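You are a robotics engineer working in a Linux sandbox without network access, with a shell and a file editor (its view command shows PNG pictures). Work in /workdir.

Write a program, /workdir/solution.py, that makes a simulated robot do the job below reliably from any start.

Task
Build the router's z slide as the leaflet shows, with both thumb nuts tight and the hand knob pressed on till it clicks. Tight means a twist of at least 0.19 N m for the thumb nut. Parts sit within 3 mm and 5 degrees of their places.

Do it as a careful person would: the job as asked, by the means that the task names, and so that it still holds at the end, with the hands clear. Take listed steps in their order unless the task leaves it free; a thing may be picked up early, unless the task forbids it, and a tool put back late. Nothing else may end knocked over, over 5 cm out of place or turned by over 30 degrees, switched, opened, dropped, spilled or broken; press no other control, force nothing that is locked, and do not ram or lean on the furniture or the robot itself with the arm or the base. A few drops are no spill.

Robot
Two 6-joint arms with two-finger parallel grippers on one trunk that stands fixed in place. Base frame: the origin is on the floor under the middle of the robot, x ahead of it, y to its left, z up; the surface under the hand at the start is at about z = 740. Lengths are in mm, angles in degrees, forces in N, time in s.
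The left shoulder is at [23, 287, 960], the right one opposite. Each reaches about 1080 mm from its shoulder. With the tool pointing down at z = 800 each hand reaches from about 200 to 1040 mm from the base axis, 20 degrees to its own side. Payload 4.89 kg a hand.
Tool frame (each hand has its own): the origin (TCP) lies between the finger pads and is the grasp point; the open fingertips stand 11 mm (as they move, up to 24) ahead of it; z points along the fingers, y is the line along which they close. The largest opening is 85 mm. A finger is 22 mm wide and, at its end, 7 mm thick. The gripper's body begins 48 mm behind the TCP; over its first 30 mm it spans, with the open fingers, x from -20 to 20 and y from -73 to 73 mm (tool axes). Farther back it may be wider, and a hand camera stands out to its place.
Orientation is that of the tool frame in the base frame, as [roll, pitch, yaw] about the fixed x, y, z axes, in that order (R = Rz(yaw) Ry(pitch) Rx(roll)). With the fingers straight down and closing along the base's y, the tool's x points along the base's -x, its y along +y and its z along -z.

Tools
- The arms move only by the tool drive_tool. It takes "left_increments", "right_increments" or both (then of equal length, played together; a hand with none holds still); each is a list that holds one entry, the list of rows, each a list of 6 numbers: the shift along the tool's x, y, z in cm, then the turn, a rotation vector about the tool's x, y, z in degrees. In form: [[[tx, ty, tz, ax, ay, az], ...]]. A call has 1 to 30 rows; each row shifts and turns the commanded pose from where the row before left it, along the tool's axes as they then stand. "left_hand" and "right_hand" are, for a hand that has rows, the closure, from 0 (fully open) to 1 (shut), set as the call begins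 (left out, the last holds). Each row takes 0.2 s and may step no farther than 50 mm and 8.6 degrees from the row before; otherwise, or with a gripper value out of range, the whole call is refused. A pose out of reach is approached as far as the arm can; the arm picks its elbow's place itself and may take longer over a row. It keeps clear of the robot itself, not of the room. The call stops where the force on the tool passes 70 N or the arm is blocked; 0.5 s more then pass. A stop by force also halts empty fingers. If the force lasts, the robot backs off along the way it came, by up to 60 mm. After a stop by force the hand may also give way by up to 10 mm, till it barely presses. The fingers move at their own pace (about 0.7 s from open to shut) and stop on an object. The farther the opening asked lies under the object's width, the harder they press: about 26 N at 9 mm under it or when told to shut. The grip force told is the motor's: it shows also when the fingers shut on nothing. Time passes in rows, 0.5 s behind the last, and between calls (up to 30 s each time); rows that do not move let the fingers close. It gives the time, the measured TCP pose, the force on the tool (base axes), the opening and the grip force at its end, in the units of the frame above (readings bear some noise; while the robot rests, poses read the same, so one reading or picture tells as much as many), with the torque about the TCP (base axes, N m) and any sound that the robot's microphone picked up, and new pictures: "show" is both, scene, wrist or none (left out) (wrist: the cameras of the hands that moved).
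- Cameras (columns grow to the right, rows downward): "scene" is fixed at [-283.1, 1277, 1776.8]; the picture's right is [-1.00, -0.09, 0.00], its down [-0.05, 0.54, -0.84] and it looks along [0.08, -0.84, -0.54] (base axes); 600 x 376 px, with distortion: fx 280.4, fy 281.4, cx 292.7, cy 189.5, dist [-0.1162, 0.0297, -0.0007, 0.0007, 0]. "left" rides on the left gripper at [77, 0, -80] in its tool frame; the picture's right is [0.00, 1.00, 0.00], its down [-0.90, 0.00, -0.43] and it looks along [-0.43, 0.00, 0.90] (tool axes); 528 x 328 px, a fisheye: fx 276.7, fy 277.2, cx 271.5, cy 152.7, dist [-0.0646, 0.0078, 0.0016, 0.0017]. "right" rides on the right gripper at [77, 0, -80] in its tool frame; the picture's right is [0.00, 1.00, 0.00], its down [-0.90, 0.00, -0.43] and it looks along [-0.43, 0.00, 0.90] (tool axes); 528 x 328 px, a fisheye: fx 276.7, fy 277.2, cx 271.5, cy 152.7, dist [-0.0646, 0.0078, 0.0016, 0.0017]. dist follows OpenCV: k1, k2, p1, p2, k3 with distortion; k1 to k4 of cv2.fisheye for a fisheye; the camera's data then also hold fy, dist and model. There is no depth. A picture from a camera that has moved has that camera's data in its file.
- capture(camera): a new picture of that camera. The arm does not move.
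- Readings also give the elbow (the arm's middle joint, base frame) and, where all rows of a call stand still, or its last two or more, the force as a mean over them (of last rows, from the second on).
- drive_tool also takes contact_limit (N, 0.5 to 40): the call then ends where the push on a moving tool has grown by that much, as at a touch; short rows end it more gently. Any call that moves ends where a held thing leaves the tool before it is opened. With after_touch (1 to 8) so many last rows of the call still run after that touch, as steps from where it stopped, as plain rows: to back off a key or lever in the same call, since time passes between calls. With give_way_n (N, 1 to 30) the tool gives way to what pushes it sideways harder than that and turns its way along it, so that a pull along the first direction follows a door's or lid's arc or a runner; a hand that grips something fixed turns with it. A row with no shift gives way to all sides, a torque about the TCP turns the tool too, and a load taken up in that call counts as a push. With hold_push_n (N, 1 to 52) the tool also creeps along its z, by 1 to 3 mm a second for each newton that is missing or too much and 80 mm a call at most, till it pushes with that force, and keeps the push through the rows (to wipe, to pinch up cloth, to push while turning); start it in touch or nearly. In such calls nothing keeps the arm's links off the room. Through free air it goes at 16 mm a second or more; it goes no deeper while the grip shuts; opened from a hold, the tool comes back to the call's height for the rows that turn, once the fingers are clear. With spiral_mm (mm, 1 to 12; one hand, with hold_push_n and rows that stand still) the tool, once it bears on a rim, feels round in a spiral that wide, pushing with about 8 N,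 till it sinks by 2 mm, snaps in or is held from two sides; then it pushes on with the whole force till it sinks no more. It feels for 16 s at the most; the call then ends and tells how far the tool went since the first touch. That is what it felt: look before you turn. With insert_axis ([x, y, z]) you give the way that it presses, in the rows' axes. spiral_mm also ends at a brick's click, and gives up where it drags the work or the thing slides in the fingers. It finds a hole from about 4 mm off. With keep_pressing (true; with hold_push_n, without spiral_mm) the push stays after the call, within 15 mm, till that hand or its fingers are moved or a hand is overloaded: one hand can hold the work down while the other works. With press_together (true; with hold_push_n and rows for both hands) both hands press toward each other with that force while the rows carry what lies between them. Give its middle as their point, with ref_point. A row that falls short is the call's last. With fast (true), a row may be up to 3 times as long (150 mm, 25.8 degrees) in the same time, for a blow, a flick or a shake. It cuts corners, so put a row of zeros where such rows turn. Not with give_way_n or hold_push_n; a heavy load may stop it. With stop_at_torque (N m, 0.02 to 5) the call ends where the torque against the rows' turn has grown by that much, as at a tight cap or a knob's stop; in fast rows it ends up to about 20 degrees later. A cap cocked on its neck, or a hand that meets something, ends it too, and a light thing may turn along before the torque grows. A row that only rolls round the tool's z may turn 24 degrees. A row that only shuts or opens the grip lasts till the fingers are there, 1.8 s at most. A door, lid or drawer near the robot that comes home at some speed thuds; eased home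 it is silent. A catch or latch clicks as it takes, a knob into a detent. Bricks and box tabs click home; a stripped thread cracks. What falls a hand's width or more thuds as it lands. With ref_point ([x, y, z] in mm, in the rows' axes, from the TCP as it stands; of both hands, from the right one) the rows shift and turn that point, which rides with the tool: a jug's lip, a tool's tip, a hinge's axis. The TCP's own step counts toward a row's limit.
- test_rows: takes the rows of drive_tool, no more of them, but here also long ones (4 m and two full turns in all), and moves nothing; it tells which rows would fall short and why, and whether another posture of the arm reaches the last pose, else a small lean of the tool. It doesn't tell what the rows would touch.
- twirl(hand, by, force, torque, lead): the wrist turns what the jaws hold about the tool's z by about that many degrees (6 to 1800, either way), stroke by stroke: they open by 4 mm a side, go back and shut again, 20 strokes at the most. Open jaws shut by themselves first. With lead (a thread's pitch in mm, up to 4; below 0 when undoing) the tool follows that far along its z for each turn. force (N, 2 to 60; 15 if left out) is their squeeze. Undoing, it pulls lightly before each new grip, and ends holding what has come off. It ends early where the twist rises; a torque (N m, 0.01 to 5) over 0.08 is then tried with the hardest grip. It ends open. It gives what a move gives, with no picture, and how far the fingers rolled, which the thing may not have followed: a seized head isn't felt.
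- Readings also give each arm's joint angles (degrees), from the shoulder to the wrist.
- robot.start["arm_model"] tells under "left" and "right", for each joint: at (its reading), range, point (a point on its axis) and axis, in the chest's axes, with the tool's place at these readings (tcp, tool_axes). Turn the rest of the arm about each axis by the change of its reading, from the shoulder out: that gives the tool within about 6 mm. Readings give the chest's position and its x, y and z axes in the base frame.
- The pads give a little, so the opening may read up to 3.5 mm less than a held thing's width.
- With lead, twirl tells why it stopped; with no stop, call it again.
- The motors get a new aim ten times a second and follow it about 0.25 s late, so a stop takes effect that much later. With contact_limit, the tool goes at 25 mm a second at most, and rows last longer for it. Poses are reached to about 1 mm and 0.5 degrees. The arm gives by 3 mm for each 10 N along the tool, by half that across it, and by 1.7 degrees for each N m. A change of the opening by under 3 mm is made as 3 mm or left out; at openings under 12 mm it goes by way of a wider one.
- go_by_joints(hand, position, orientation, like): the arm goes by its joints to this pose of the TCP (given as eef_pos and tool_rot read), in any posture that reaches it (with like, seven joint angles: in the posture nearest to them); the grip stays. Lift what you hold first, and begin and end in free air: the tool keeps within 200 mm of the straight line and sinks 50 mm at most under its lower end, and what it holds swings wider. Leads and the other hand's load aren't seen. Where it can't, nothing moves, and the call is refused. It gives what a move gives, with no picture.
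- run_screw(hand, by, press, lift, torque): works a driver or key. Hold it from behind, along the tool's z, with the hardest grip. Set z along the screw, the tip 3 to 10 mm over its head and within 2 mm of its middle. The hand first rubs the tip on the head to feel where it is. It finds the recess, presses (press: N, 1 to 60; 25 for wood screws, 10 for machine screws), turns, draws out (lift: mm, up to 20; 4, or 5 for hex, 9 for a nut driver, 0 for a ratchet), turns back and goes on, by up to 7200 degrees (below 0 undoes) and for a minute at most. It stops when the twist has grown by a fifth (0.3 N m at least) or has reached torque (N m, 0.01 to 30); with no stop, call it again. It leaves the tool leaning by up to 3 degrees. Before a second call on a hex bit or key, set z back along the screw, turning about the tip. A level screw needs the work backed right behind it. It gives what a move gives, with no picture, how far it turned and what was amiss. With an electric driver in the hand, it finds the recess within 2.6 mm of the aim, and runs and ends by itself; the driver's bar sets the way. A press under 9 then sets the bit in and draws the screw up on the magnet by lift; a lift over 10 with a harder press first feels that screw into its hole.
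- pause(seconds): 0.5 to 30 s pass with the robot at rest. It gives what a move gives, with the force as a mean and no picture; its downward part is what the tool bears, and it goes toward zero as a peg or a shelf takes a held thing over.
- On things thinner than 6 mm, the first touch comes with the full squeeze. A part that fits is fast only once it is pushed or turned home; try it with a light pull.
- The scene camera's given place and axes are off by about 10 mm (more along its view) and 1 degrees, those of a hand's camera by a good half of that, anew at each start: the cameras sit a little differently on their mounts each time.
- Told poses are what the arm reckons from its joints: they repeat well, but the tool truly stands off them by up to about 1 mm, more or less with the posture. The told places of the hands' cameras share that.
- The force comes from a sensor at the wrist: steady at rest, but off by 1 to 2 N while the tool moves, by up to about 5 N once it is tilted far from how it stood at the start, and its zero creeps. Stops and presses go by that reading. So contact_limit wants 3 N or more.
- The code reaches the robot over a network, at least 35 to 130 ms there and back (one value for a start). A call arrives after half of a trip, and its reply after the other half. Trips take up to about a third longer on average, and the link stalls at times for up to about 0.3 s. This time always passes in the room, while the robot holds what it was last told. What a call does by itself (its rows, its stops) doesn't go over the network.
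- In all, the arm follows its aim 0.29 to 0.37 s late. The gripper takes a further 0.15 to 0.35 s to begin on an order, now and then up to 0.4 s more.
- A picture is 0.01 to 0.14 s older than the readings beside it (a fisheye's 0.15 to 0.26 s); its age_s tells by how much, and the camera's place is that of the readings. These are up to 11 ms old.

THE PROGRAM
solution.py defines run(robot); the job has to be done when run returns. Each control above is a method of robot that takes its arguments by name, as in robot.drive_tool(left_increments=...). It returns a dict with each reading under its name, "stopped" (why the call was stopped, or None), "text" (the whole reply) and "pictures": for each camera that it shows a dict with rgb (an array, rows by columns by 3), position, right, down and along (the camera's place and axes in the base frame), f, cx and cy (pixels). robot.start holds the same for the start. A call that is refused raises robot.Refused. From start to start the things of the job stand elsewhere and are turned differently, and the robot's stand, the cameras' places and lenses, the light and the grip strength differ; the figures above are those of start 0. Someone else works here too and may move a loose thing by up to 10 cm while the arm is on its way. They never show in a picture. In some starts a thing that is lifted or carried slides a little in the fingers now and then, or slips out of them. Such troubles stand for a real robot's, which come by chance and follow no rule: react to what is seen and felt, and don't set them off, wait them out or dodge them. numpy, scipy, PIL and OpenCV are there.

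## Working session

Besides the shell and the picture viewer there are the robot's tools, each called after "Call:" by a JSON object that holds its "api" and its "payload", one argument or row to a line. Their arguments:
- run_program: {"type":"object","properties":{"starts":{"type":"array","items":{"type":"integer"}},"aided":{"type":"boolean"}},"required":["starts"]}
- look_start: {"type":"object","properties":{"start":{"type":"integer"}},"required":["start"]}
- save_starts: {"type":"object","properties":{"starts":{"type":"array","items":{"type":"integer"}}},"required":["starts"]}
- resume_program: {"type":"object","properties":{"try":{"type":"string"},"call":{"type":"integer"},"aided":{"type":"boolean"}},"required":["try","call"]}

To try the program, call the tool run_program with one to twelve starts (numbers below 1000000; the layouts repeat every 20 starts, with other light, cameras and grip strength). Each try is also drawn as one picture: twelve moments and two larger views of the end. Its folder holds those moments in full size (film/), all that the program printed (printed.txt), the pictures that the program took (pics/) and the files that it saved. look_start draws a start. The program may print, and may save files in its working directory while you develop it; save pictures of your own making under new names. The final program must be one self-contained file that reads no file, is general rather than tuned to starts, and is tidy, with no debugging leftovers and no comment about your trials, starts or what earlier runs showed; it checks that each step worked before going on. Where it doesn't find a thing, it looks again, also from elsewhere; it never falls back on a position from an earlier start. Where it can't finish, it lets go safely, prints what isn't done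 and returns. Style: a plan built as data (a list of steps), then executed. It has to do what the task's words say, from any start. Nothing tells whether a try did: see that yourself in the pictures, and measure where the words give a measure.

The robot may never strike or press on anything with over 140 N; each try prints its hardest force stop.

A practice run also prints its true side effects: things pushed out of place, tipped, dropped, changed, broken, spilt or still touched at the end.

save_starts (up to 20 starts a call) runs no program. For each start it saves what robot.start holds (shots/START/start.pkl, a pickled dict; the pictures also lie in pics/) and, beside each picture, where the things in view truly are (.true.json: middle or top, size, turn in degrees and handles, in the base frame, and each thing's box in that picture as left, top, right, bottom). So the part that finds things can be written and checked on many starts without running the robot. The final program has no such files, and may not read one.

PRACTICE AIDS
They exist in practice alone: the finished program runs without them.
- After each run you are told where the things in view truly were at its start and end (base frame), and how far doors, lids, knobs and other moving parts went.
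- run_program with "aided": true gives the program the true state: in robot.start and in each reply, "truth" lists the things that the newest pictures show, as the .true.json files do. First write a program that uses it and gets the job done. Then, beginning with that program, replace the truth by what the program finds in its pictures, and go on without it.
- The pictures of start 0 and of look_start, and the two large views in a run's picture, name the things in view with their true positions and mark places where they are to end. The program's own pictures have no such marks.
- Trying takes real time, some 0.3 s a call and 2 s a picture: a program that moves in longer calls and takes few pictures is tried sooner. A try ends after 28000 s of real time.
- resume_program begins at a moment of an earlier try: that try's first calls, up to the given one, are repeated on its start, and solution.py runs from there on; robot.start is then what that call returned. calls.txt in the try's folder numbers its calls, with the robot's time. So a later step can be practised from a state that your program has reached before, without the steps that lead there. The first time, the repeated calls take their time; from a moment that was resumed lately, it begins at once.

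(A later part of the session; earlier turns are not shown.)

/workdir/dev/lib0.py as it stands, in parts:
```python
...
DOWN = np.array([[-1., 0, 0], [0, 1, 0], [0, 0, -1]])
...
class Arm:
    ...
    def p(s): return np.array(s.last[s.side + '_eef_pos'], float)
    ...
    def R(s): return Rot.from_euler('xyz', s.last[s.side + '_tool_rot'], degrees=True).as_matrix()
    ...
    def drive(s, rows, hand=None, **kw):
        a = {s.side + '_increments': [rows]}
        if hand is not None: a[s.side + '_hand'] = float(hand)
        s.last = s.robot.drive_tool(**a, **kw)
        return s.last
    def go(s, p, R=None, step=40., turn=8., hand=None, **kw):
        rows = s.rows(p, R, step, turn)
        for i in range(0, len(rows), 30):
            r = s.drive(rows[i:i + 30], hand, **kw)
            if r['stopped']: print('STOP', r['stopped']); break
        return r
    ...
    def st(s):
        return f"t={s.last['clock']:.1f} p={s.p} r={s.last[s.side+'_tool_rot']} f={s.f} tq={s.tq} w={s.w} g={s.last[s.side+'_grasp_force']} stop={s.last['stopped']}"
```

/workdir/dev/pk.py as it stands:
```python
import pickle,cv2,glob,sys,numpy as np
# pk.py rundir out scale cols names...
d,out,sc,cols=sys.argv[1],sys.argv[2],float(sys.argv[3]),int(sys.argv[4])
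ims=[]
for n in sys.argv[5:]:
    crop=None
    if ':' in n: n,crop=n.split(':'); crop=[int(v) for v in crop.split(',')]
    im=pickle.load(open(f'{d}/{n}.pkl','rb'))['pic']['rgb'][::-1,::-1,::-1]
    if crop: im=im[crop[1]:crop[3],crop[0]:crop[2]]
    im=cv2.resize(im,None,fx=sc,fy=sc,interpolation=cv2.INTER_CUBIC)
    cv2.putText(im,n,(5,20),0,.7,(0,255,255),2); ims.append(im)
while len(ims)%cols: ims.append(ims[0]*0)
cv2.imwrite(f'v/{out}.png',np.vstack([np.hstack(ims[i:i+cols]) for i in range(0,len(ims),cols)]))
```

```bash
cd /workdir; R=runs/005_start1; head -13 $R/printed.txt; head -22 $R/calls.txt | tr '\n' ';'; sed -i 's/^DOWN = /np.set_printoptions(suppress=True, precision=2, linewidth=200)\nDOWN = /' dev/lib0.py; python3 dev/pk.py $R a 1.2 3 g0 g2 g3 c10 c11 c13 c12 car2 car3
```

```text
go t=4.7 p=[6.000e+02 4.000e-01 9.797e+02] r=[-180.0, 0.0, 180.0] f=[ 0.2 -0.1  0.1] tq=[0.02 0.02 0.01] w=85.2 g=0.1 stop=None
zero t=5.6 p=[ 5.998e+02 -6.000e-01  9.798e+02] r=[179.9, 0.0, 180.0] f=[-0.1 -0.3  0.3] tq=[ 0.03 -0.01  0.02] w=85.2 g=0.1 stop=None
zero t=6.6 p=[ 5.998e+02 -5.000e-01  9.799e+02] r=[179.9, 0.0, 180.0] f=[ 0.1 -0.3  0.3] tq=[0.04 0.01 0.02] w=85.2 g=0.1 stop=None
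zero t=7.6 p=[ 5.998e+02 -5.000e-01  9.798e+02] r=[179.9, 0.0, 180.0] f=[ 0.1 -0.3  0.3] tq=[0.04 0.02 0.01] w=85.2 g=0.1 stop=None
0.03 8.5 [ 5.998e+02 -5.000e-01  9.798e+02] [179.9, 0.0, 180.0]
0.03 9.5 [ 5.987e+02 -2.000e-01  9.797e+02] [179.9, 0.0, 180.0]
0.03 10.4 [ 5.987e+02 -2.000e-01  9.799e+02] [179.9, 0.0, 180.0]
0.03 11.4 [ 5.987e+02 -3.000e-01  9.798e+02] [179.9, 0.0, 180.0]
-0.03 12.4 [ 5.987e+02 -2.000e-01  9.799e+02] [179.9, 0.0, 180.0]
-0.03 13.3 [ 5.987e+02 -2.000e-01  9.798e+02] [179.9, 0.0, 180.0]
-0.03 14.3 [ 5.997e+02 -3.000e-01  9.798e+02] [179.9, 0.0, 180.0]
0.1 15.3 [ 5.984e+02 -2.000e-01  9.800e+02] [179.9, 0.0, 180.0]
0.1 16.2 [5.973e+02 1.000e-01 9.800e+02] [179.9, 0.0, 180.0]
1 2.1 s drive_tool;2 4.7 s drive_tool;3 5.6 s drive_tool;4 6.6 s drive_tool;5 7.6 s drive_tool;6 8.5 s drive_tool;7 9.5 s drive_tool;8 10.4 s drive_tool;9 11.4 s drive_tool;10 12.4 s drive_tool;11 13.3 s drive_tool;12 14.3 s drive_tool;13 15.3 s drive_tool;14 16.2 s drive_tool;15 17.2 s drive_tool;16 18.1 s drive_tool;17 19.7 s pause;18 20.7 s drive_tool;19 22.2 s pause;20 23.2 s drive_tool;21 24.8 s pause;22 25.8 s drive_tool;
```

View /workdir/v/a.png

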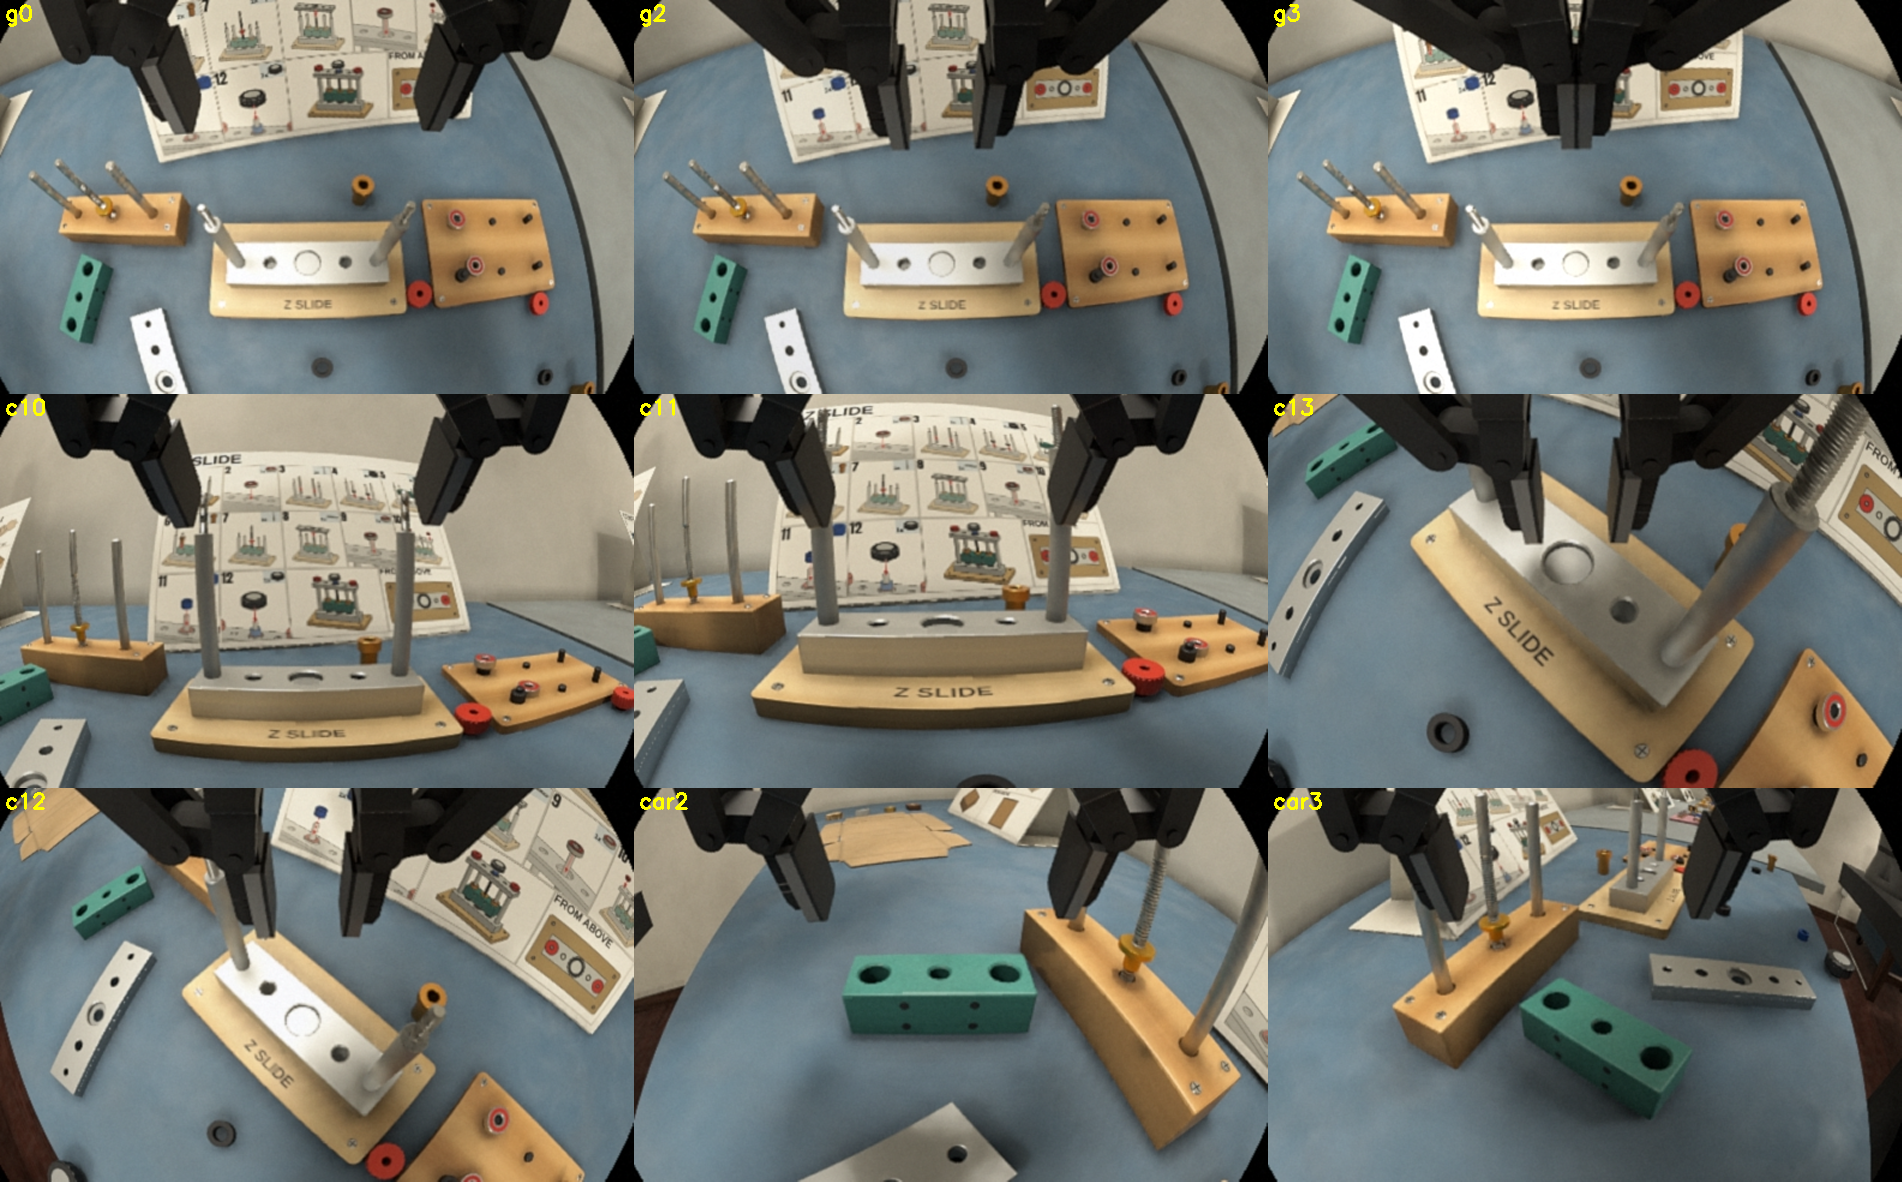

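```bash
cd /workdir; cat > dev/vis0.py <<'E'
import numpy as np, cv2, pickle, glob
from scipy.spatial.transform import Rotation as Rot
from scipy.optimize import least_squares
from scipy import ndimage as ndi
np.set_printoptions(suppress=True, precision=2, linewidth=200)
class View:
    def __init__(s, pic, mount=np.zeros(6)):
        s.pic=pic; s.rgb=pic['rgb']
        A=np.array([pic['right'],pic['down'],pic['along']],float).T
        u,_,vt=np.linalg.svd(A); s.R0=u@vt; s.p0=np.array(pic['position'],float)
        s.f=np.array([pic['f'],pic['fy']]); s.c=np.array([pic['cx'],pic['cy']]); s.k=np.array(pic['dist'])
        s.set(mount)
    def set(s,m):
        s.p=s.p0+s.R0@m[:3]; s.R=s.R0@Rot.from_rotvec(m[3:],degrees=True).as_matrix()
    def proj(s,X):
        q=(np.asarray(X,float)-s.p)@s.R
        r=np.hypot(q[...,0],q[...,1])+1e-12; t=np.arctan2(r,q[...,2]); t2=t*t
        td=t*(1+t2*(s.k[0]+t2*(s.k[1]+t2*(s.k[2]+t2*s.k[3]))))
        return q[...,:2]*(td/r)[...,None]*s.f+s.c
    def ray(s,uv):
        d=(np.asarray(uv,float)-s.c)/s.f; td=np.hypot(d[...,0],d[...,1])+1e-12; t=td.copy()
        for i in range(8):
            t2=t*t; t=td/(1+t2*(s.k[0]+t2*(s.k[1]+t2*(s.k[2]+t2*s.k[3]))))
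        return np.concatenate([d*(np.sin(t)/td)[...,None],np.cos(t)[...,None]],-1)@s.R.T
    def onz(s,uv,z):
        d=s.ray(uv); return s.p+d*((z-s.p[2])/d[...,2])[...,None]
    def plane(s,o,a,b,na,nb,res):
        g=np.array(o,float)+np.arange(na)[None,:,None]*res*np.array(a,float)+np.arange(nb)[:,None,None]*res*np.array(b,float)
        uv=s.proj(g).astype(np.float32)
        return cv2.remap(s.rgb,uv[...,0],uv[...,1],cv2.INTER_CUBIC)
def load(f): return pickle.load(open(f,'rb'))
E
cat > dev/ba.py <<'E'
import sys; sys.path.insert(0,'dev')
from vis0 import *
from scipy.sparse import lil_matrix
def calib(files):
    V=[View(load(f)['pic']) for f in files]
    sift=cv2.SIFT_create(3000,contrastThreshold=0.02,enable_precise_upscale=True)
    K=[];D=[]
    for v in V:
        g=cv2.cvtColor(v.rgb,cv2.COLOR_RGB2GRAY)
        dark=(cv2.blur(g,(5,5))<50); lab,n=ndi.label(dark); bad=np.isin(lab,[l for l in np.unique(lab[-1]) if l])
        m=(~ndi.binary_dilation(bad,iterations=6)).astype(np.uint8)
        k,d=sift.detectAndCompute(g,m); K.append(np.array([a.pt for a in k])); D.append(d)
    M=[]
    bf=cv2.BFMatcher()
    for i in range(len(V)):
        for j in range(i):
            if np.linalg.norm(V[i].p-V[j].p)<20: continue
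            mm=[(a.queryIdx,a.trainIdx) for a,b in bf.knnMatch(D[i],D[j],k=2) if a.distance<.7*b.distance]
            if len(mm)<8: continue
            mm=np.array(mm); M.append((i,j,K[i][mm[:,0]],K[j][mm[:,1]]))
    def res(m,parts=False):
        for v in V: v.set(m)
        o=[];Z=[]
        for i,j,a,b in M:
            da,db=V[i].ray(a),V[j].ray(b); t=V[j].p-V[i].p; t/=np.linalg.norm(t)
            e=np.cross(da,db)@t
            o.append(277*e/np.sqrt((np.cross(da,t)**2).sum(1)+(np.cross(db,t)**2).sum(1)))
        return np.concatenate(o)
    m=np.zeros(6)
    for sc in [5,2,.7,.3]:
        r=least_squares(res,m,loss='cauchy',f_scale=sc); m=r.x
    e=res(m); print('n',len(e),'inl',(abs(e)<1).sum(),'med',np.median(abs(e)),'mount',m)
    return m
if __name__=='__main__':
    c=[f'runs/005_start1/c{i}.pkl' for i in range(14)]+['runs/005_start1/g0.pkl']
    calib(c[:5]); calib(c[:10]); 
    o=sorted(glob.glob('runs/004_start1/*.pkl')); calib(o)
    m=calib(c+o); np.save('dev/m1r.npy',m)
    for f in c[:3]:
        d=load(f); v=View(d['pic']); print(d['R'].T@(v.p-d['p']), (d['R'].T@v.R).round(4).tolist())
E
time python3 dev/ba.py
```

```text
n 1128 inl 820 med 0.24985306382942687 mount [ 35.21 -18.96 -59.11   0.72  -5.17  11.32]
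n 4240 inl 2885 med 0.2977400978550274 mount [ 2.05 -5.04 -0.28  0.77 -0.3   0.88]
n 3188 inl 670 med 30.270326149245175 mount [-46.89  -7.55  -2.6    0.5    0.6    0.76]
n 21043 inl 10452 med 1.0156824243347953 mount [ 1.02 -4.79 -4.22  0.81 -0.12  0.7 ]
[ 77.2    0.04 -79.2 ] [[0.0, -0.9026, -0.4305], [1.0, 0.0004, -0.0009], [0.001, -0.4305, 0.9026]]
[ 77.63  -0.13 -79.33] [[-0.0001, -0.9027, -0.4303], [1.0, -0.0004, 0.0006], [-0.0007, -0.4303, 0.9027]]
[ 77.02  -0.12 -79.57] [[0.0015, -0.903, -0.4297], [1.0, 0.0011, 0.0012], [-0.0006, -0.4297, 0.903]]
real	0m24.958s
user	0m35.223s
sys	0m0.401s
```

```bash
cd /workdir; cat > dev/edge0.py <<'E'
from vis0 import *
def circ(c,r,n=24,a0=0,a1=360):
    a=np.radians(np.linspace(a0,a1,n,endpoint=False)); u=np.stack([np.cos(a),np.sin(a),0*a],1)
    return np.array(c)+r*u, np.stack([-u[:,1],u[:,0],0*a],1)
def seg(a,b,n=10,m=.08):
    a=np.array(a,float);b=np.array(b,float); t=np.linspace(m,1-m,n)[:,None]
    return a+(b-a)*t, np.tile((b-a)/np.linalg.norm(b-a),(n,1))
def cyl(c,r,z0,z1,eye,n=8):
    d=np.array(eye[:2])-c[:2]; L=np.linalg.norm(d); d/=L; s=r/L; q=np.sqrt(max(1-s*s,0)); o=[]
    for k in (1,-1):
        p=np.array(c[:2])+r*(d*s+k*q*np.array([-d[1],d[0]])); o.append(seg([*p,z0],[*p,z1],n))
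    return cat(o)
def boxsil(hx,hy,z0,z1,eye,n=10,both=True,m=.08):
    o=[]
    for s in (1,-1):
        o.append(seg([s*hx,-hy,z1],[s*hx,hy,z1],2*n,m/2)); o.append(seg([-hx,s*hy,z1],[hx,s*hy,z1],n,m))
        if s*eye[0]>hx+25: o.append(seg([s*hx,-hy,z0],[s*hx,hy,z0],2*n,m/2))
        if s*eye[1]>hy+25: o.append(seg([-hx,s*hy,z0],[hx,s*hy,z0],n,m))
    return cat(o)
def cat(L): return np.vstack([a for a,b in L]),np.vstack([b for a,b in L])
def place(PT,x,y,z,yaw):
    R=Rot.from_euler('z',yaw,degrees=True).as_matrix(); return PT[0]@R.T+[x,y,z],PT[1]@R.T
def local(p,x,y,z,yaw): return (p-[x,y,z])@Rot.from_euler('z',yaw,degrees=True).as_matrix()
def measure(v,P,T,r):
    uv=v.proj(P); t=v.proj(P+T*.1)-uv; t/=np.linalg.norm(t,axis=1)[:,None]+1e-12; n=np.stack([-t[:,1],t[:,0]],1)
    s=np.arange(-r-1,r+1.01,.25); im=v.rgb.astype(np.float32); prof=0
    for k in (-1,0,1):
        g=(uv[:,None]+s[None,:,None]*n[:,None]+k*t[:,None]).astype(np.float32)
        prof=prof+cv2.remap(im,g[...,0],g[...,1],cv2.INTER_CUBIC)/3
    d=np.linalg.norm(ndi.gaussian_filter1d(prof,2,axis=1,order=1,mode='nearest'),axis=2)*4
    i=d[:,4:-4].argmax(1)+4; j=np.arange(len(i)); a,b,c=d[j,i-1],d[j,i],d[j,i+1]
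    off=s[i]+.25*np.clip(.5*(a-c)/(a-2*b+c-1e-9),-1,1)
    ok=(b>8)&(b>=a)&(b>=c)&(uv>3).all(1)&(uv<[524,324]).all(1)
    return uv+off[:,None]*n,n,ok
def fit(V,model,x0,radii,prior=None):
    x=np.array(x0,float)
    for r in radii:
        M=[]
        for i,v in enumerate(V):
            P,T=model(x,i,True); M.append(measure(v,P,T,r))
        def res(x):
            o=[]
            for i,v in enumerate(V):
                P,T=model(x,i,False); q,n,ok=M[i]; o.append((((v.proj(P)-q)*n).sum(1))[ok])
            if prior is not None: o.append(prior(x))
            return np.concatenate(o)
        x=least_squares(res,x,loss='cauchy',f_scale=max(.3,r/5),max_nfev=12).x
    e=res(x); return x,e
def draw(v,P,sc=3):
    im=cv2.resize(v.rgb[...,::-1],None,fx=sc,fy=sc,interpolation=cv2.INTER_CUBIC)
    for u in v.proj(P): cv2.circle(im,tuple(np.round(((u+.5)*sc-.5)*16).astype(int)),16,(255,0,255),-1,cv2.LINE_AA,4)
    return im
E
cat > dev/g1.py <<'E'
import sys; sys.path.insert(0,'dev')
from edge0 import *
m=np.array([2,-5,-2,.8,-.2,.8])
def grid(im,o0,o1,res,s0,s1):
    im=im[...,::-1].copy()
    for i in range(0,im.shape[1],int(10/res)): cv2.line(im,(i,0),(i,im.shape[0]),(0,0,255) if i%int(50/res)==0 else (120,120,120),1); cv2.putText(im,str(int(o0+s0*i*res)),(i,12),0,.33,(0,255,255))
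    for i in range(0,im.shape[0],int(10/res)): cv2.line(im,(0,i),(im.shape[1],i),(120,120,120),1); cv2.putText(im,str(int(o1+s1*i*res)),(0,i),0,.33,(0,255,255))
    return im
v=View(load('runs/005_start1/g0.pkl')['pic'],m)
a=grid(v.plane([660,110,772],[0,-1,0],[-1,0,0],880,480,.25),110,660,.25,-1,-1)
v=View(load('runs/005_start1/c10.pkl')['pic'],m)
b=grid(v.plane([600,110,900],[0,-1,0],[0,0,-1],880,720,.25),110,900,.25,-1,-1)
v=View(load('runs/004_start1/rack0.pkl')['pic'],m)
c=grid(v.plane([645,310,900],[0,-1,0],[0,0,-1],760,720,.25),310,900,.25,-1,-1)
v=View(load('runs/004_start1/board0.pkl')['pic'],m)
d=grid(v.plane([670,-110,748],[0,-1,0],[-1,0,0],760,480,.25),-110,670,.25,-1,-1)
cv2.imwrite('v/a.png',np.hstack([np.vstack([a,b]),np.vstack([d,c])]))
E
python3 dev/g1.py
```

```text
(no output)
```

View /workdir/v/a.png

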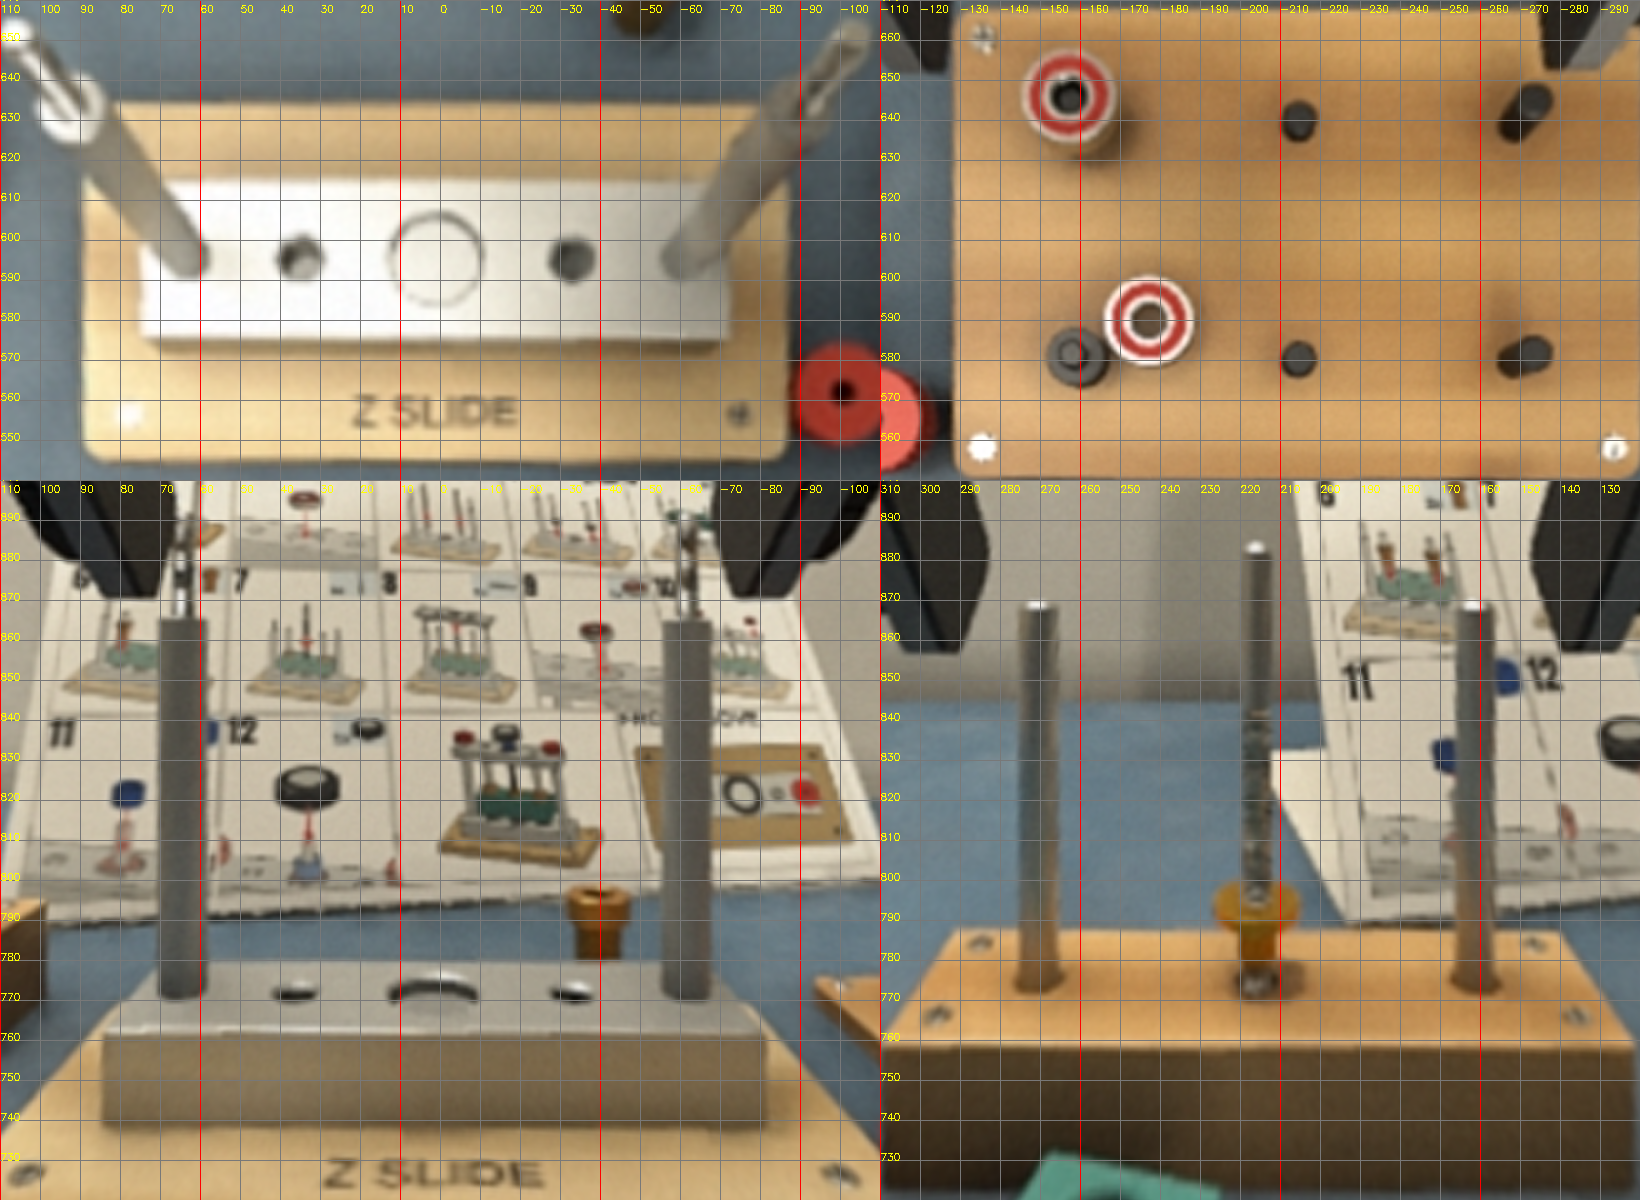

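```bash
cd /workdir; cat > dev/g2.py <<'E'
import sys; sys.path.insert(0,'dev')
from edge0 import *
fs=[f'runs/005_start1/c{i}.pkl' for i in range(14)]+['runs/005_start1/g0.pkl','runs/004_start1/base0.pkl','runs/004_start1/base1.pkl']
V=[View(load(f)['pic']) for f in fs]
names='x y yaw zp phx phy zb bhx bhy rp yh rh yp rpost zs ztab'.split()
x0=[2,-5,-2,.8,-.2,.8, 595,0,0,752,50,95,774,20,74,11.5,34,5.5,62,6,867,740]
eyes={}
def model(x,i,new):
    v=V[i]; v.set(x[:6]); X,Y,yaw,zp,phx,phy,zb,bhx,bhy,rp,yh,rh,yp,rpost,zs,zt=x[6:22]
    if new: eyes[i]=local(v.p,X,Y,0,yaw)
    e=eyes[i]; e2=local(v.p,X,Y,0,yaw)
    L=[boxsil(50,95,zt,zp,e,m=.16),boxsil(20,74,zp,zb,e)]
    L[0]=(L[0][0]*[phx/50,phy/95,1],L[0][1]); L[1]=(L[1][0]*[bhx/20,bhy/74,1],L[1][1])
    L+=[circ([0,0,zb],rp)]
    for s in(1,-1): L+=[circ([0,s*yh,zb],rh,12),cyl([0,s*yp],rpost,zb,zs,e2)]
    return place(cat(L),X,Y,0,yaw)
x,e=fit(V,model,x0,[6,4,3,2,1.5,1.5])
print(x[:6],dict(zip(names,x[6:].round(2).tolist())),np.median(abs(e)),len(e))
np.save('dev/m1r.npy',x[:6])
ims=[draw(V[i],model(x,i,True)[0],1.7) for i in (0,2,10,12)]
cv2.imwrite('v/a.png',np.vstack([np.hstack(ims[:2]),np.hstack(ims[2:])]))
for i in range(len(V)):
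    def mod(y,j,new): return model(np.r_[x[:6],y[:2],y[3],x[9:]]+np.r_[np.zeros(9),y[2],0,0,y[2],np.zeros(7),y[2],y[2]],i,new)
    y,e=fit([V[i]],mod,[x[6],x[7],0,x[8]],[2,1.5]); print(i,y,np.median(abs(e)).round(2))
E
time python3 dev/g2.py
```

```text
[ 1.05 -4.48 -5.09  0.82 -0.08  0.59] {'x': 594.57, 'y': 0.65, 'yaw': 0.12, 'zp': 751.63, 'phx': 48.14, 'phy': 95.31, 'zb': 773.42, 'bhx': 19.78, 'bhy': 74.08, 'rp': 12.09, 'yh': 34.13, 'rh': 5.58, 'yp': 62.18, 'rpost': 5.87, 'zs': 860.02, 'ztab': 740.26} 0.2475123350852678 3425
0 [594.57   0.56  -0.51   0.09] 0.16
1 [594.57   0.62  -0.26   0.11] 0.11
2 [594.67   0.98  -0.43   0.08] 0.22
3 [594.48   0.71  -0.44   0.1 ] 0.14
4 [594.74   0.44  -0.21   0.12] 0.22
5 [594.39   0.5   -0.51   0.12] 0.23
6 [594.96   0.64  -0.49   0.09] 0.25
7 [594.86   0.89  -0.19   0.17] 0.26
8 [594.73   0.71  -0.36   0.11] 0.22
9 [594.35   0.69  -0.35  -0.01] 0.21
10 [594.44   0.87   0.19   0.23] 0.24
11 [594.36   0.74   0.22   0.24] 0.24
12 [594.63   0.62   0.01   0.13] 0.13
13 [594.45   0.57   0.19   0.07] 0.2
14 [594.79   0.59  -0.3    0.13] 0.19
15 [594.33  -0.9   -0.01   0.23] 0.27
16 [594.55   0.92  -0.32   0.12] 0.19
real	0m6.319s
user	0m9.672s
sys	0m0.055s
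```

View /workdir/v/a.png

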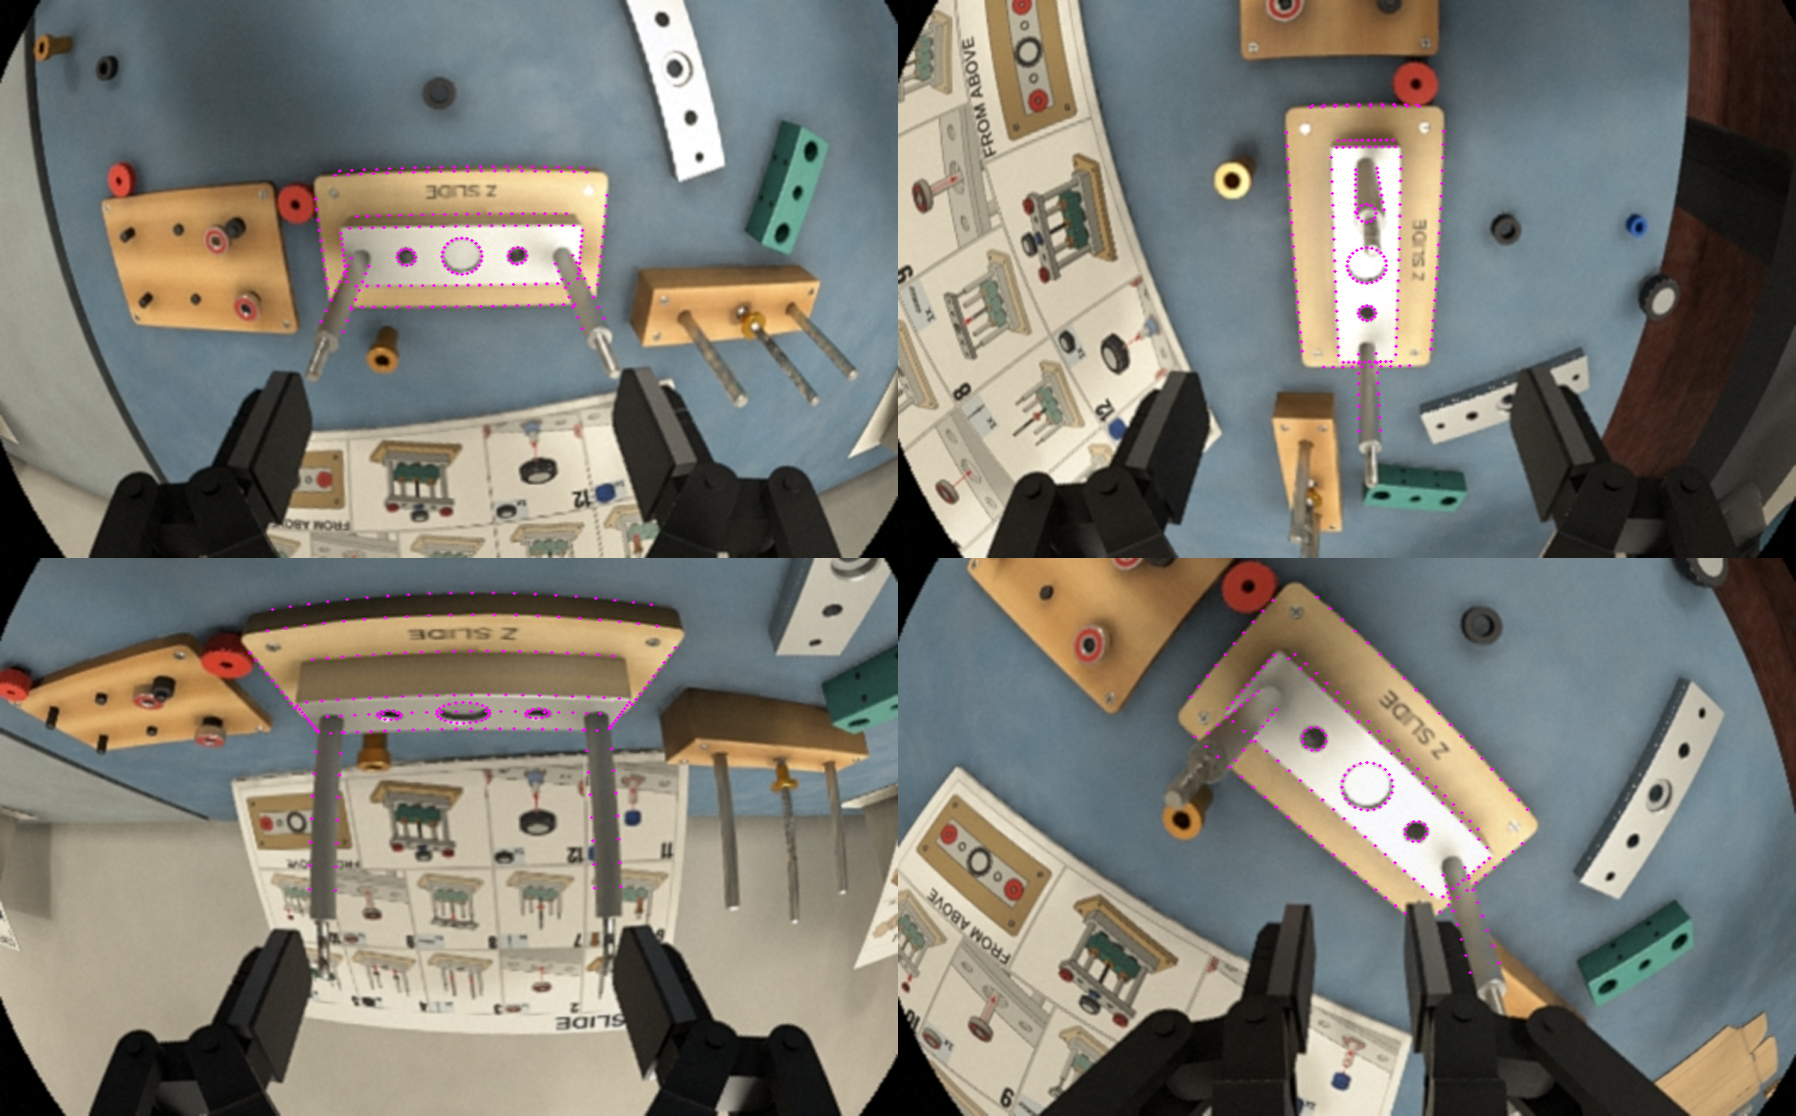

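```bash
cd /workdir
cat > dev/g3.py <<'E'
import sys; sys.path.insert(0,'dev')
from edge0 import *
m=np.load('dev/m1r.npy')
def rad(f,c,z,R=20):
    v=View(load(f'runs/004_start1/{f}.pkl')['pic'],m)
    im=v.plane([c[0]+R,c[1]+R,z],[0,-1,0],[-1,0,0],int(R*2/.125),int(R*2/.125),.125)[...,::-1].copy()
    for i in range(0,320,40): im[i,::2]=(0,255,0); im[::2,i]=(0,255,0)
    cv2.putText(im,f,(2,14),0,.5,(0,255,255)); return im
u=np.array([np.cos(np.radians(166)),np.sin(np.radians(166))]); w=np.array([np.cos(np.radians(20)),np.sin(np.radians(20))])
b=np.array([474,140]); c=np.array([549,251])
ims=[rad('car0',c,768),rad('car0',c+34*u,768),rad('bridge0',b,754),rad('bridge0',b-34*w,754),rad('bridge0',b-62*w,754),
rad('bush1',[407,-333],775),rad('nut1',[535,-267],755),rad('buf0',[442,-275],750),rad('spacer0',[387,-17],750),rad('board1',[589,-178],755)]
cv2.imwrite('v/a.png',np.vstack([np.hstack(ims[:5]),np.hstack(ims[5:])]))
E
python3 dev/g3.py
cat > dev/e4.py <<'E'
def run(robot):
    a = Arm(robot, 'right'); l = Arm(robot, 'left')
    l.go(l.p + [-50, 250, 0])
    a.go([480, -150, 900], DOWN); a.drive([[0]*6]*2)
    p0 = a.p
    o = []
    for i in range(10):
        a.drive([[0, .02, 0, 0, 0, 0]]); o.append(a.p - p0)
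    print(np.array(o).T)
    o = []
    for i in range(8):
        a.drive([[0, 0, -1, 0, 0, 0], [0, 0, 1, 0, 0, 0], [0]*6]); o.append(a.p - p0)
    print(np.array(o).T)
    o = []
    for i in range(8):
        a.go(p0, DOWN); o.append(a.p - p0)
    print(np.array(o).T)
    o = []
    for i in range(8):
        a.drive([[0, 0, .5, 0, 0, 0]]*2, contact_limit=5); o.append(a.p - p0)
    print(np.array(o).T)
    for h in (.5, .75, 1):
        a.go([480, -150, 772], DOWN, hand=h); a.drive([[0]*6]*3)
        a.go([480, -150, 750], step=1, contact_limit=4); print(h, a.st())
        a.last = robot.pause(seconds=.5); print(a.st())
        a.drive([[0]*6]*2); print(a.st())
        p = a.p
        a.drive([[0, 0, -1, 0, 0, 0], [0]*6]); print(a.p - p, a.f)
    a.go([480, -150, 772], DOWN)
    r = a.drive([[0]*6]*10, hold_push_n=8); print(a.st()); print([x for x in r['text'].split('\n') if not x.startswith(('left', 'right_', 'chest'))])
    p = a.p
    a.drive([[0, 0, -1, 0, 0, 0], [0]*6]); print(a.p - p, a.f)
    a.go([480, -150, 850], DOWN)
    print(robot.test_rows(right_increments=[[[-50, 0, 0, 0, 0, 0]]]))
E
cat dev/lib0.py dev/e4.py > solution.py
```

```text
(no output)
```

View /workdir/v/a.png

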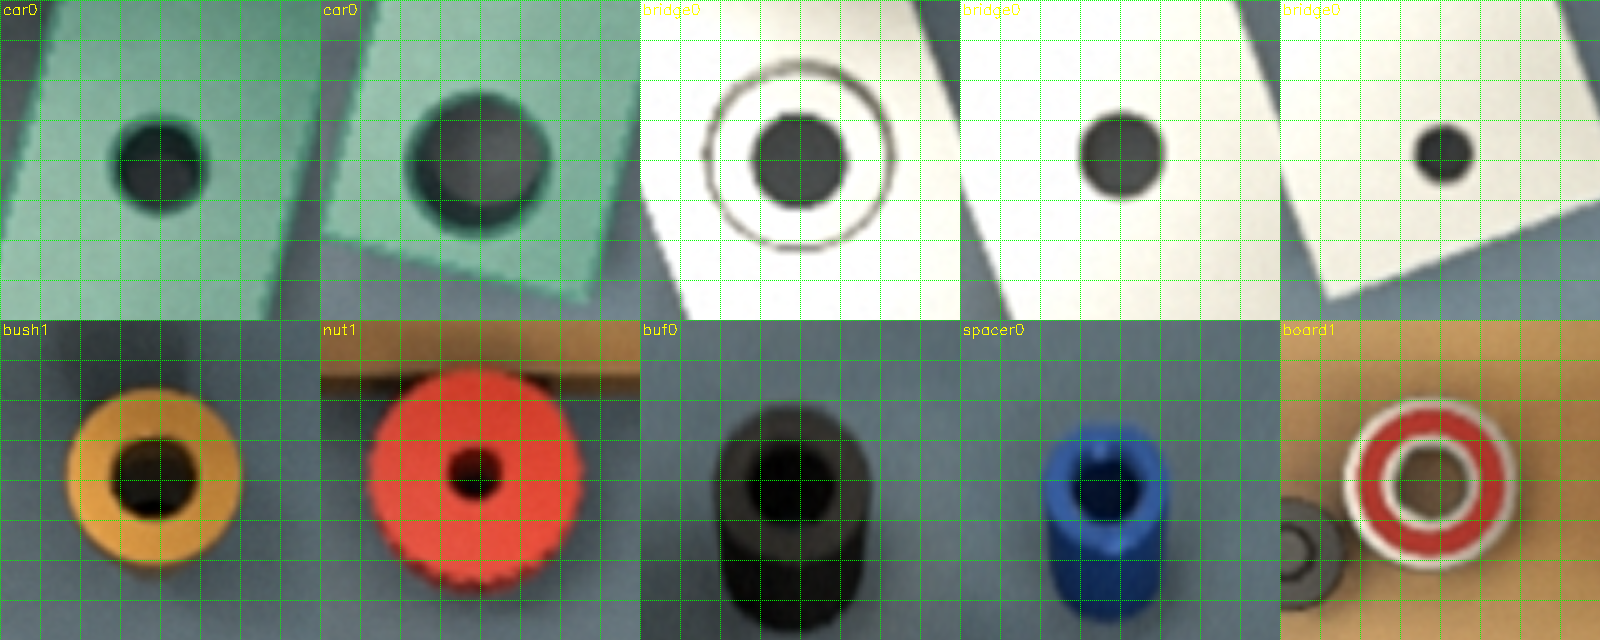

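Call:
{"api": "run_program", "payload": {
  "starts": [1],
  "aided": true
}}

```text
start 1: the program ran to its end; ended at 77 s after 60 calls; force stops 0; side effects: none; picture: runs/006_start1/film.png
truly, at the start (base frame, mm): ball bearing middle [589.0, -178.0, 752.0], turned -77.0 degrees; guide rod middle [645.0, 270.0, 809.0], turned -90.0 degrees; rubber buffer middle [442.0, -275.0, 745.0], turned -133.0 degrees; flanged bush middle [673.0, -57.0, 757.0], turned 175.0 degrees; ball bearing middle [640.0, -160.0, 760.0], turned -90.0 degrees; guide rod middle [645.0, 160.0, 809.0], turned -90.0 degrees; rubber buffer middle [498.0, -13.0, 745.0], turned -92.0 degrees; flanged bush middle [407.0, -333.0, 757.0], turned -105.0 degrees; carriage middle [549.0, 251.0, 754.0], turned 166.0 degrees; lead screw middle [645.0, 215.0, 816.0], turned -90.0 degrees; top bridge middle [474.0, 140.0, 747.0], turned -160.0 degrees; spacer middle [387.0, -17.0, 745.0], turned -16.0 degrees; thumb nut middle [565.0, -109.0, 748.0], turned -131.0 degrees; thumb nut middle [535.0, -267.0, 748.0], turned 133.0 degrees; hand knob middle [349.0, 43.0, 750.0], turned 117.0 degrees; slide leaflet middle [859.0, -8.0, 873.0], turned -80.0 degrees
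truly, at the end (base frame, mm): ball bearing middle [589.0, -178.0, 752.0], turned -77.0 degrees; guide rod middle [645.0, 270.0, 809.0], turned -90.0 degrees; rubber buffer middle [442.0, -275.0, 745.0], turned -133.0 degrees; flanged bush middle [673.0, -57.0, 757.0], turned 175.0 degrees; ball bearing middle [640.0, -160.0, 760.0], turned -90.0 degrees; guide rod middle [645.0, 160.0, 809.0], turned -90.0 degrees; rubber buffer middle [498.0, -13.0, 745.0], turned -92.0 degrees; flanged bush middle [407.0, -333.0, 757.0], turned -105.0 degrees; carriage middle [549.0, 251.0, 754.0], turned 166.0 degrees; lead screw middle [645.0, 215.0, 816.0], turned -90.0 degrees; top bridge middle [474.0, 140.0, 747.0], turned -160.0 degrees; spacer middle [387.0, -17.0, 745.0], turned -16.0 degrees; thumb nut middle [565.0, -109.0, 748.0], turned -131.0 degrees; thumb nut middle [535.0, -267.0, 748.0], turned 133.0 degrees; hand knob middle [349.0, 43.0, 750.0], turned 117.0 degrees; flat box lid flap middle [570.0, 570.0, 741.0], turned to 0.0 degrees (shut 90.0, open 0.0)
truly, parts that move: flat box lid flap turns from 90 (shut) to 0 (open) degrees: 0 at the start, 0 to 0 on the way, 0 at the end
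0.0 degrees; no clear posture reaches the last pose from here; it does with the tool turned by [21.0, -21.0, 0.0] degrees about the base axes)', 'truth': [{'name': 'ball bearing', 'centre': [589.0, -178.0, 752.0], 'size': [22.0, 22.0, 7.0], 'yaw': -77.0, 'tilt': 0, 'foot_top_z': [748.0, 755.0]}, {'name': 'guide rod', 'centre': [645.0, 270.0, 809.0], 'size': [10.0, 10.0, 122.0], 'yaw': -90.0, 'tilt': 0, 'foot_top_z': [748.0, 870.0]}, {'name': 'rubber buffer', 'centre': [442.0, -275.0, 745.0], 'size': [20.0, 20.0, 10.0], 'yaw': -133.0, 'tilt': 0, 'foot_top_z': [740.0, 750.0]}, {'name': 'flanged bush', 'centre': [673.0, -57.0, 757.0], 'size': [22.0, 22.0, 35.0], 'yaw': 175.0, 'tilt': 0, 'foot_top_z': [740.0, 775.0]}, {'name': 'ball bearing', 'centre': [640.0, -160.0, 760.0], 'size': [22.0, 22.0, 7.0], 'yaw': -90.0, 'tilt': 0, 'foot_top_z': [756.0, 763.0]}, {'name': 'guide rod', 'centre': [645.0, 160.0, 809.0], 'size': [10.0, 10.0, 122.0], 'yaw': -90.0, 'tilt': 0, 'foot_top_z': [748.0, 870.0]}, {'name': 'rubber buffer', 'centre': [498.0, -13.0, 745.0], 'size': [20.0, 20.0, 10.0], 'yaw': -92.0, 'tilt': 0, 'foot_top_z': [740.0, 750.0]}, {'name': 'flanged bush', 'centre': [407.0, -333.0, 757.0], 'size': [22.0, 22.0, 35.0], 'yaw': -105.0, 'tilt': 0, 'foot_top_z': [740.0, 775.0]}, {'name': 'carriage', 'centre': [549.0, 251.0, 754.0], 'size': [96.0, 36.0, 28.0], 'yaw': 166.0, 'tilt': 0, 'foot_top_z': [740.0, 768.0]}, {'name': 'lead screw', 'centre': [645.0, 215.0, 816.0], 'size': [22.0, 22.0, 136.0], 'yaw': -90.0, 'tilt': 0, 'foot_top_z': [748.0, 884.0]}, {'name': 'top bridge', 'centre': [474.0, 140.0, 747.0], 'size': [148.0, 40.0, 14.0], 'yaw': -160.0, 'tilt': 0, 'foot_top_z': [740.0, 754.0]}, {'name': 'spacer', 'centre': [387.0, -17.0, 745.0], 'size': [16.0, 16.0, 10.0], 'yaw':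 -16.0, 'tilt': 0, 'foot_top_z': [740.0, 750.0]}, {'name': 'thumb nut', 'centre': [565.0, -109.0, 748.0], 'size': [26.0, 26.0, 15.0], 'yaw': -131.0, 'tilt': 0, 'foot_top_z': [740.0, 755.0]}, {'name': 'thumb nut', 'centre': [535.0, -267.0, 748.0], 'size': [26.0, 26.0, 15.0], 'yaw': 133.0, 'tilt': 0, 'foot_top_z': [740.0, 755.0]}, {'name': 'hand knob', 'centre': [349.0, 43.0, 750.0], 'size': [38.0, 38.0, 20.0], 'yaw': 117.0, 'tilt': 0, 'foot_top_z': [740.0, 760.0]}, {'name': 'flat box lid flap', 'centre': [570.0, 570.0, 741.0], 'handles': [[570.0, 556.0, 741.0]], 'moves': 'turns', 'axis': [-1.0, 0.0, 0.0], 'pivot': [570.0, 591.0, 741.0], 'now': 0.0, 'shut_open': [90.0, 0.0]}], 'pictures': {}}
```

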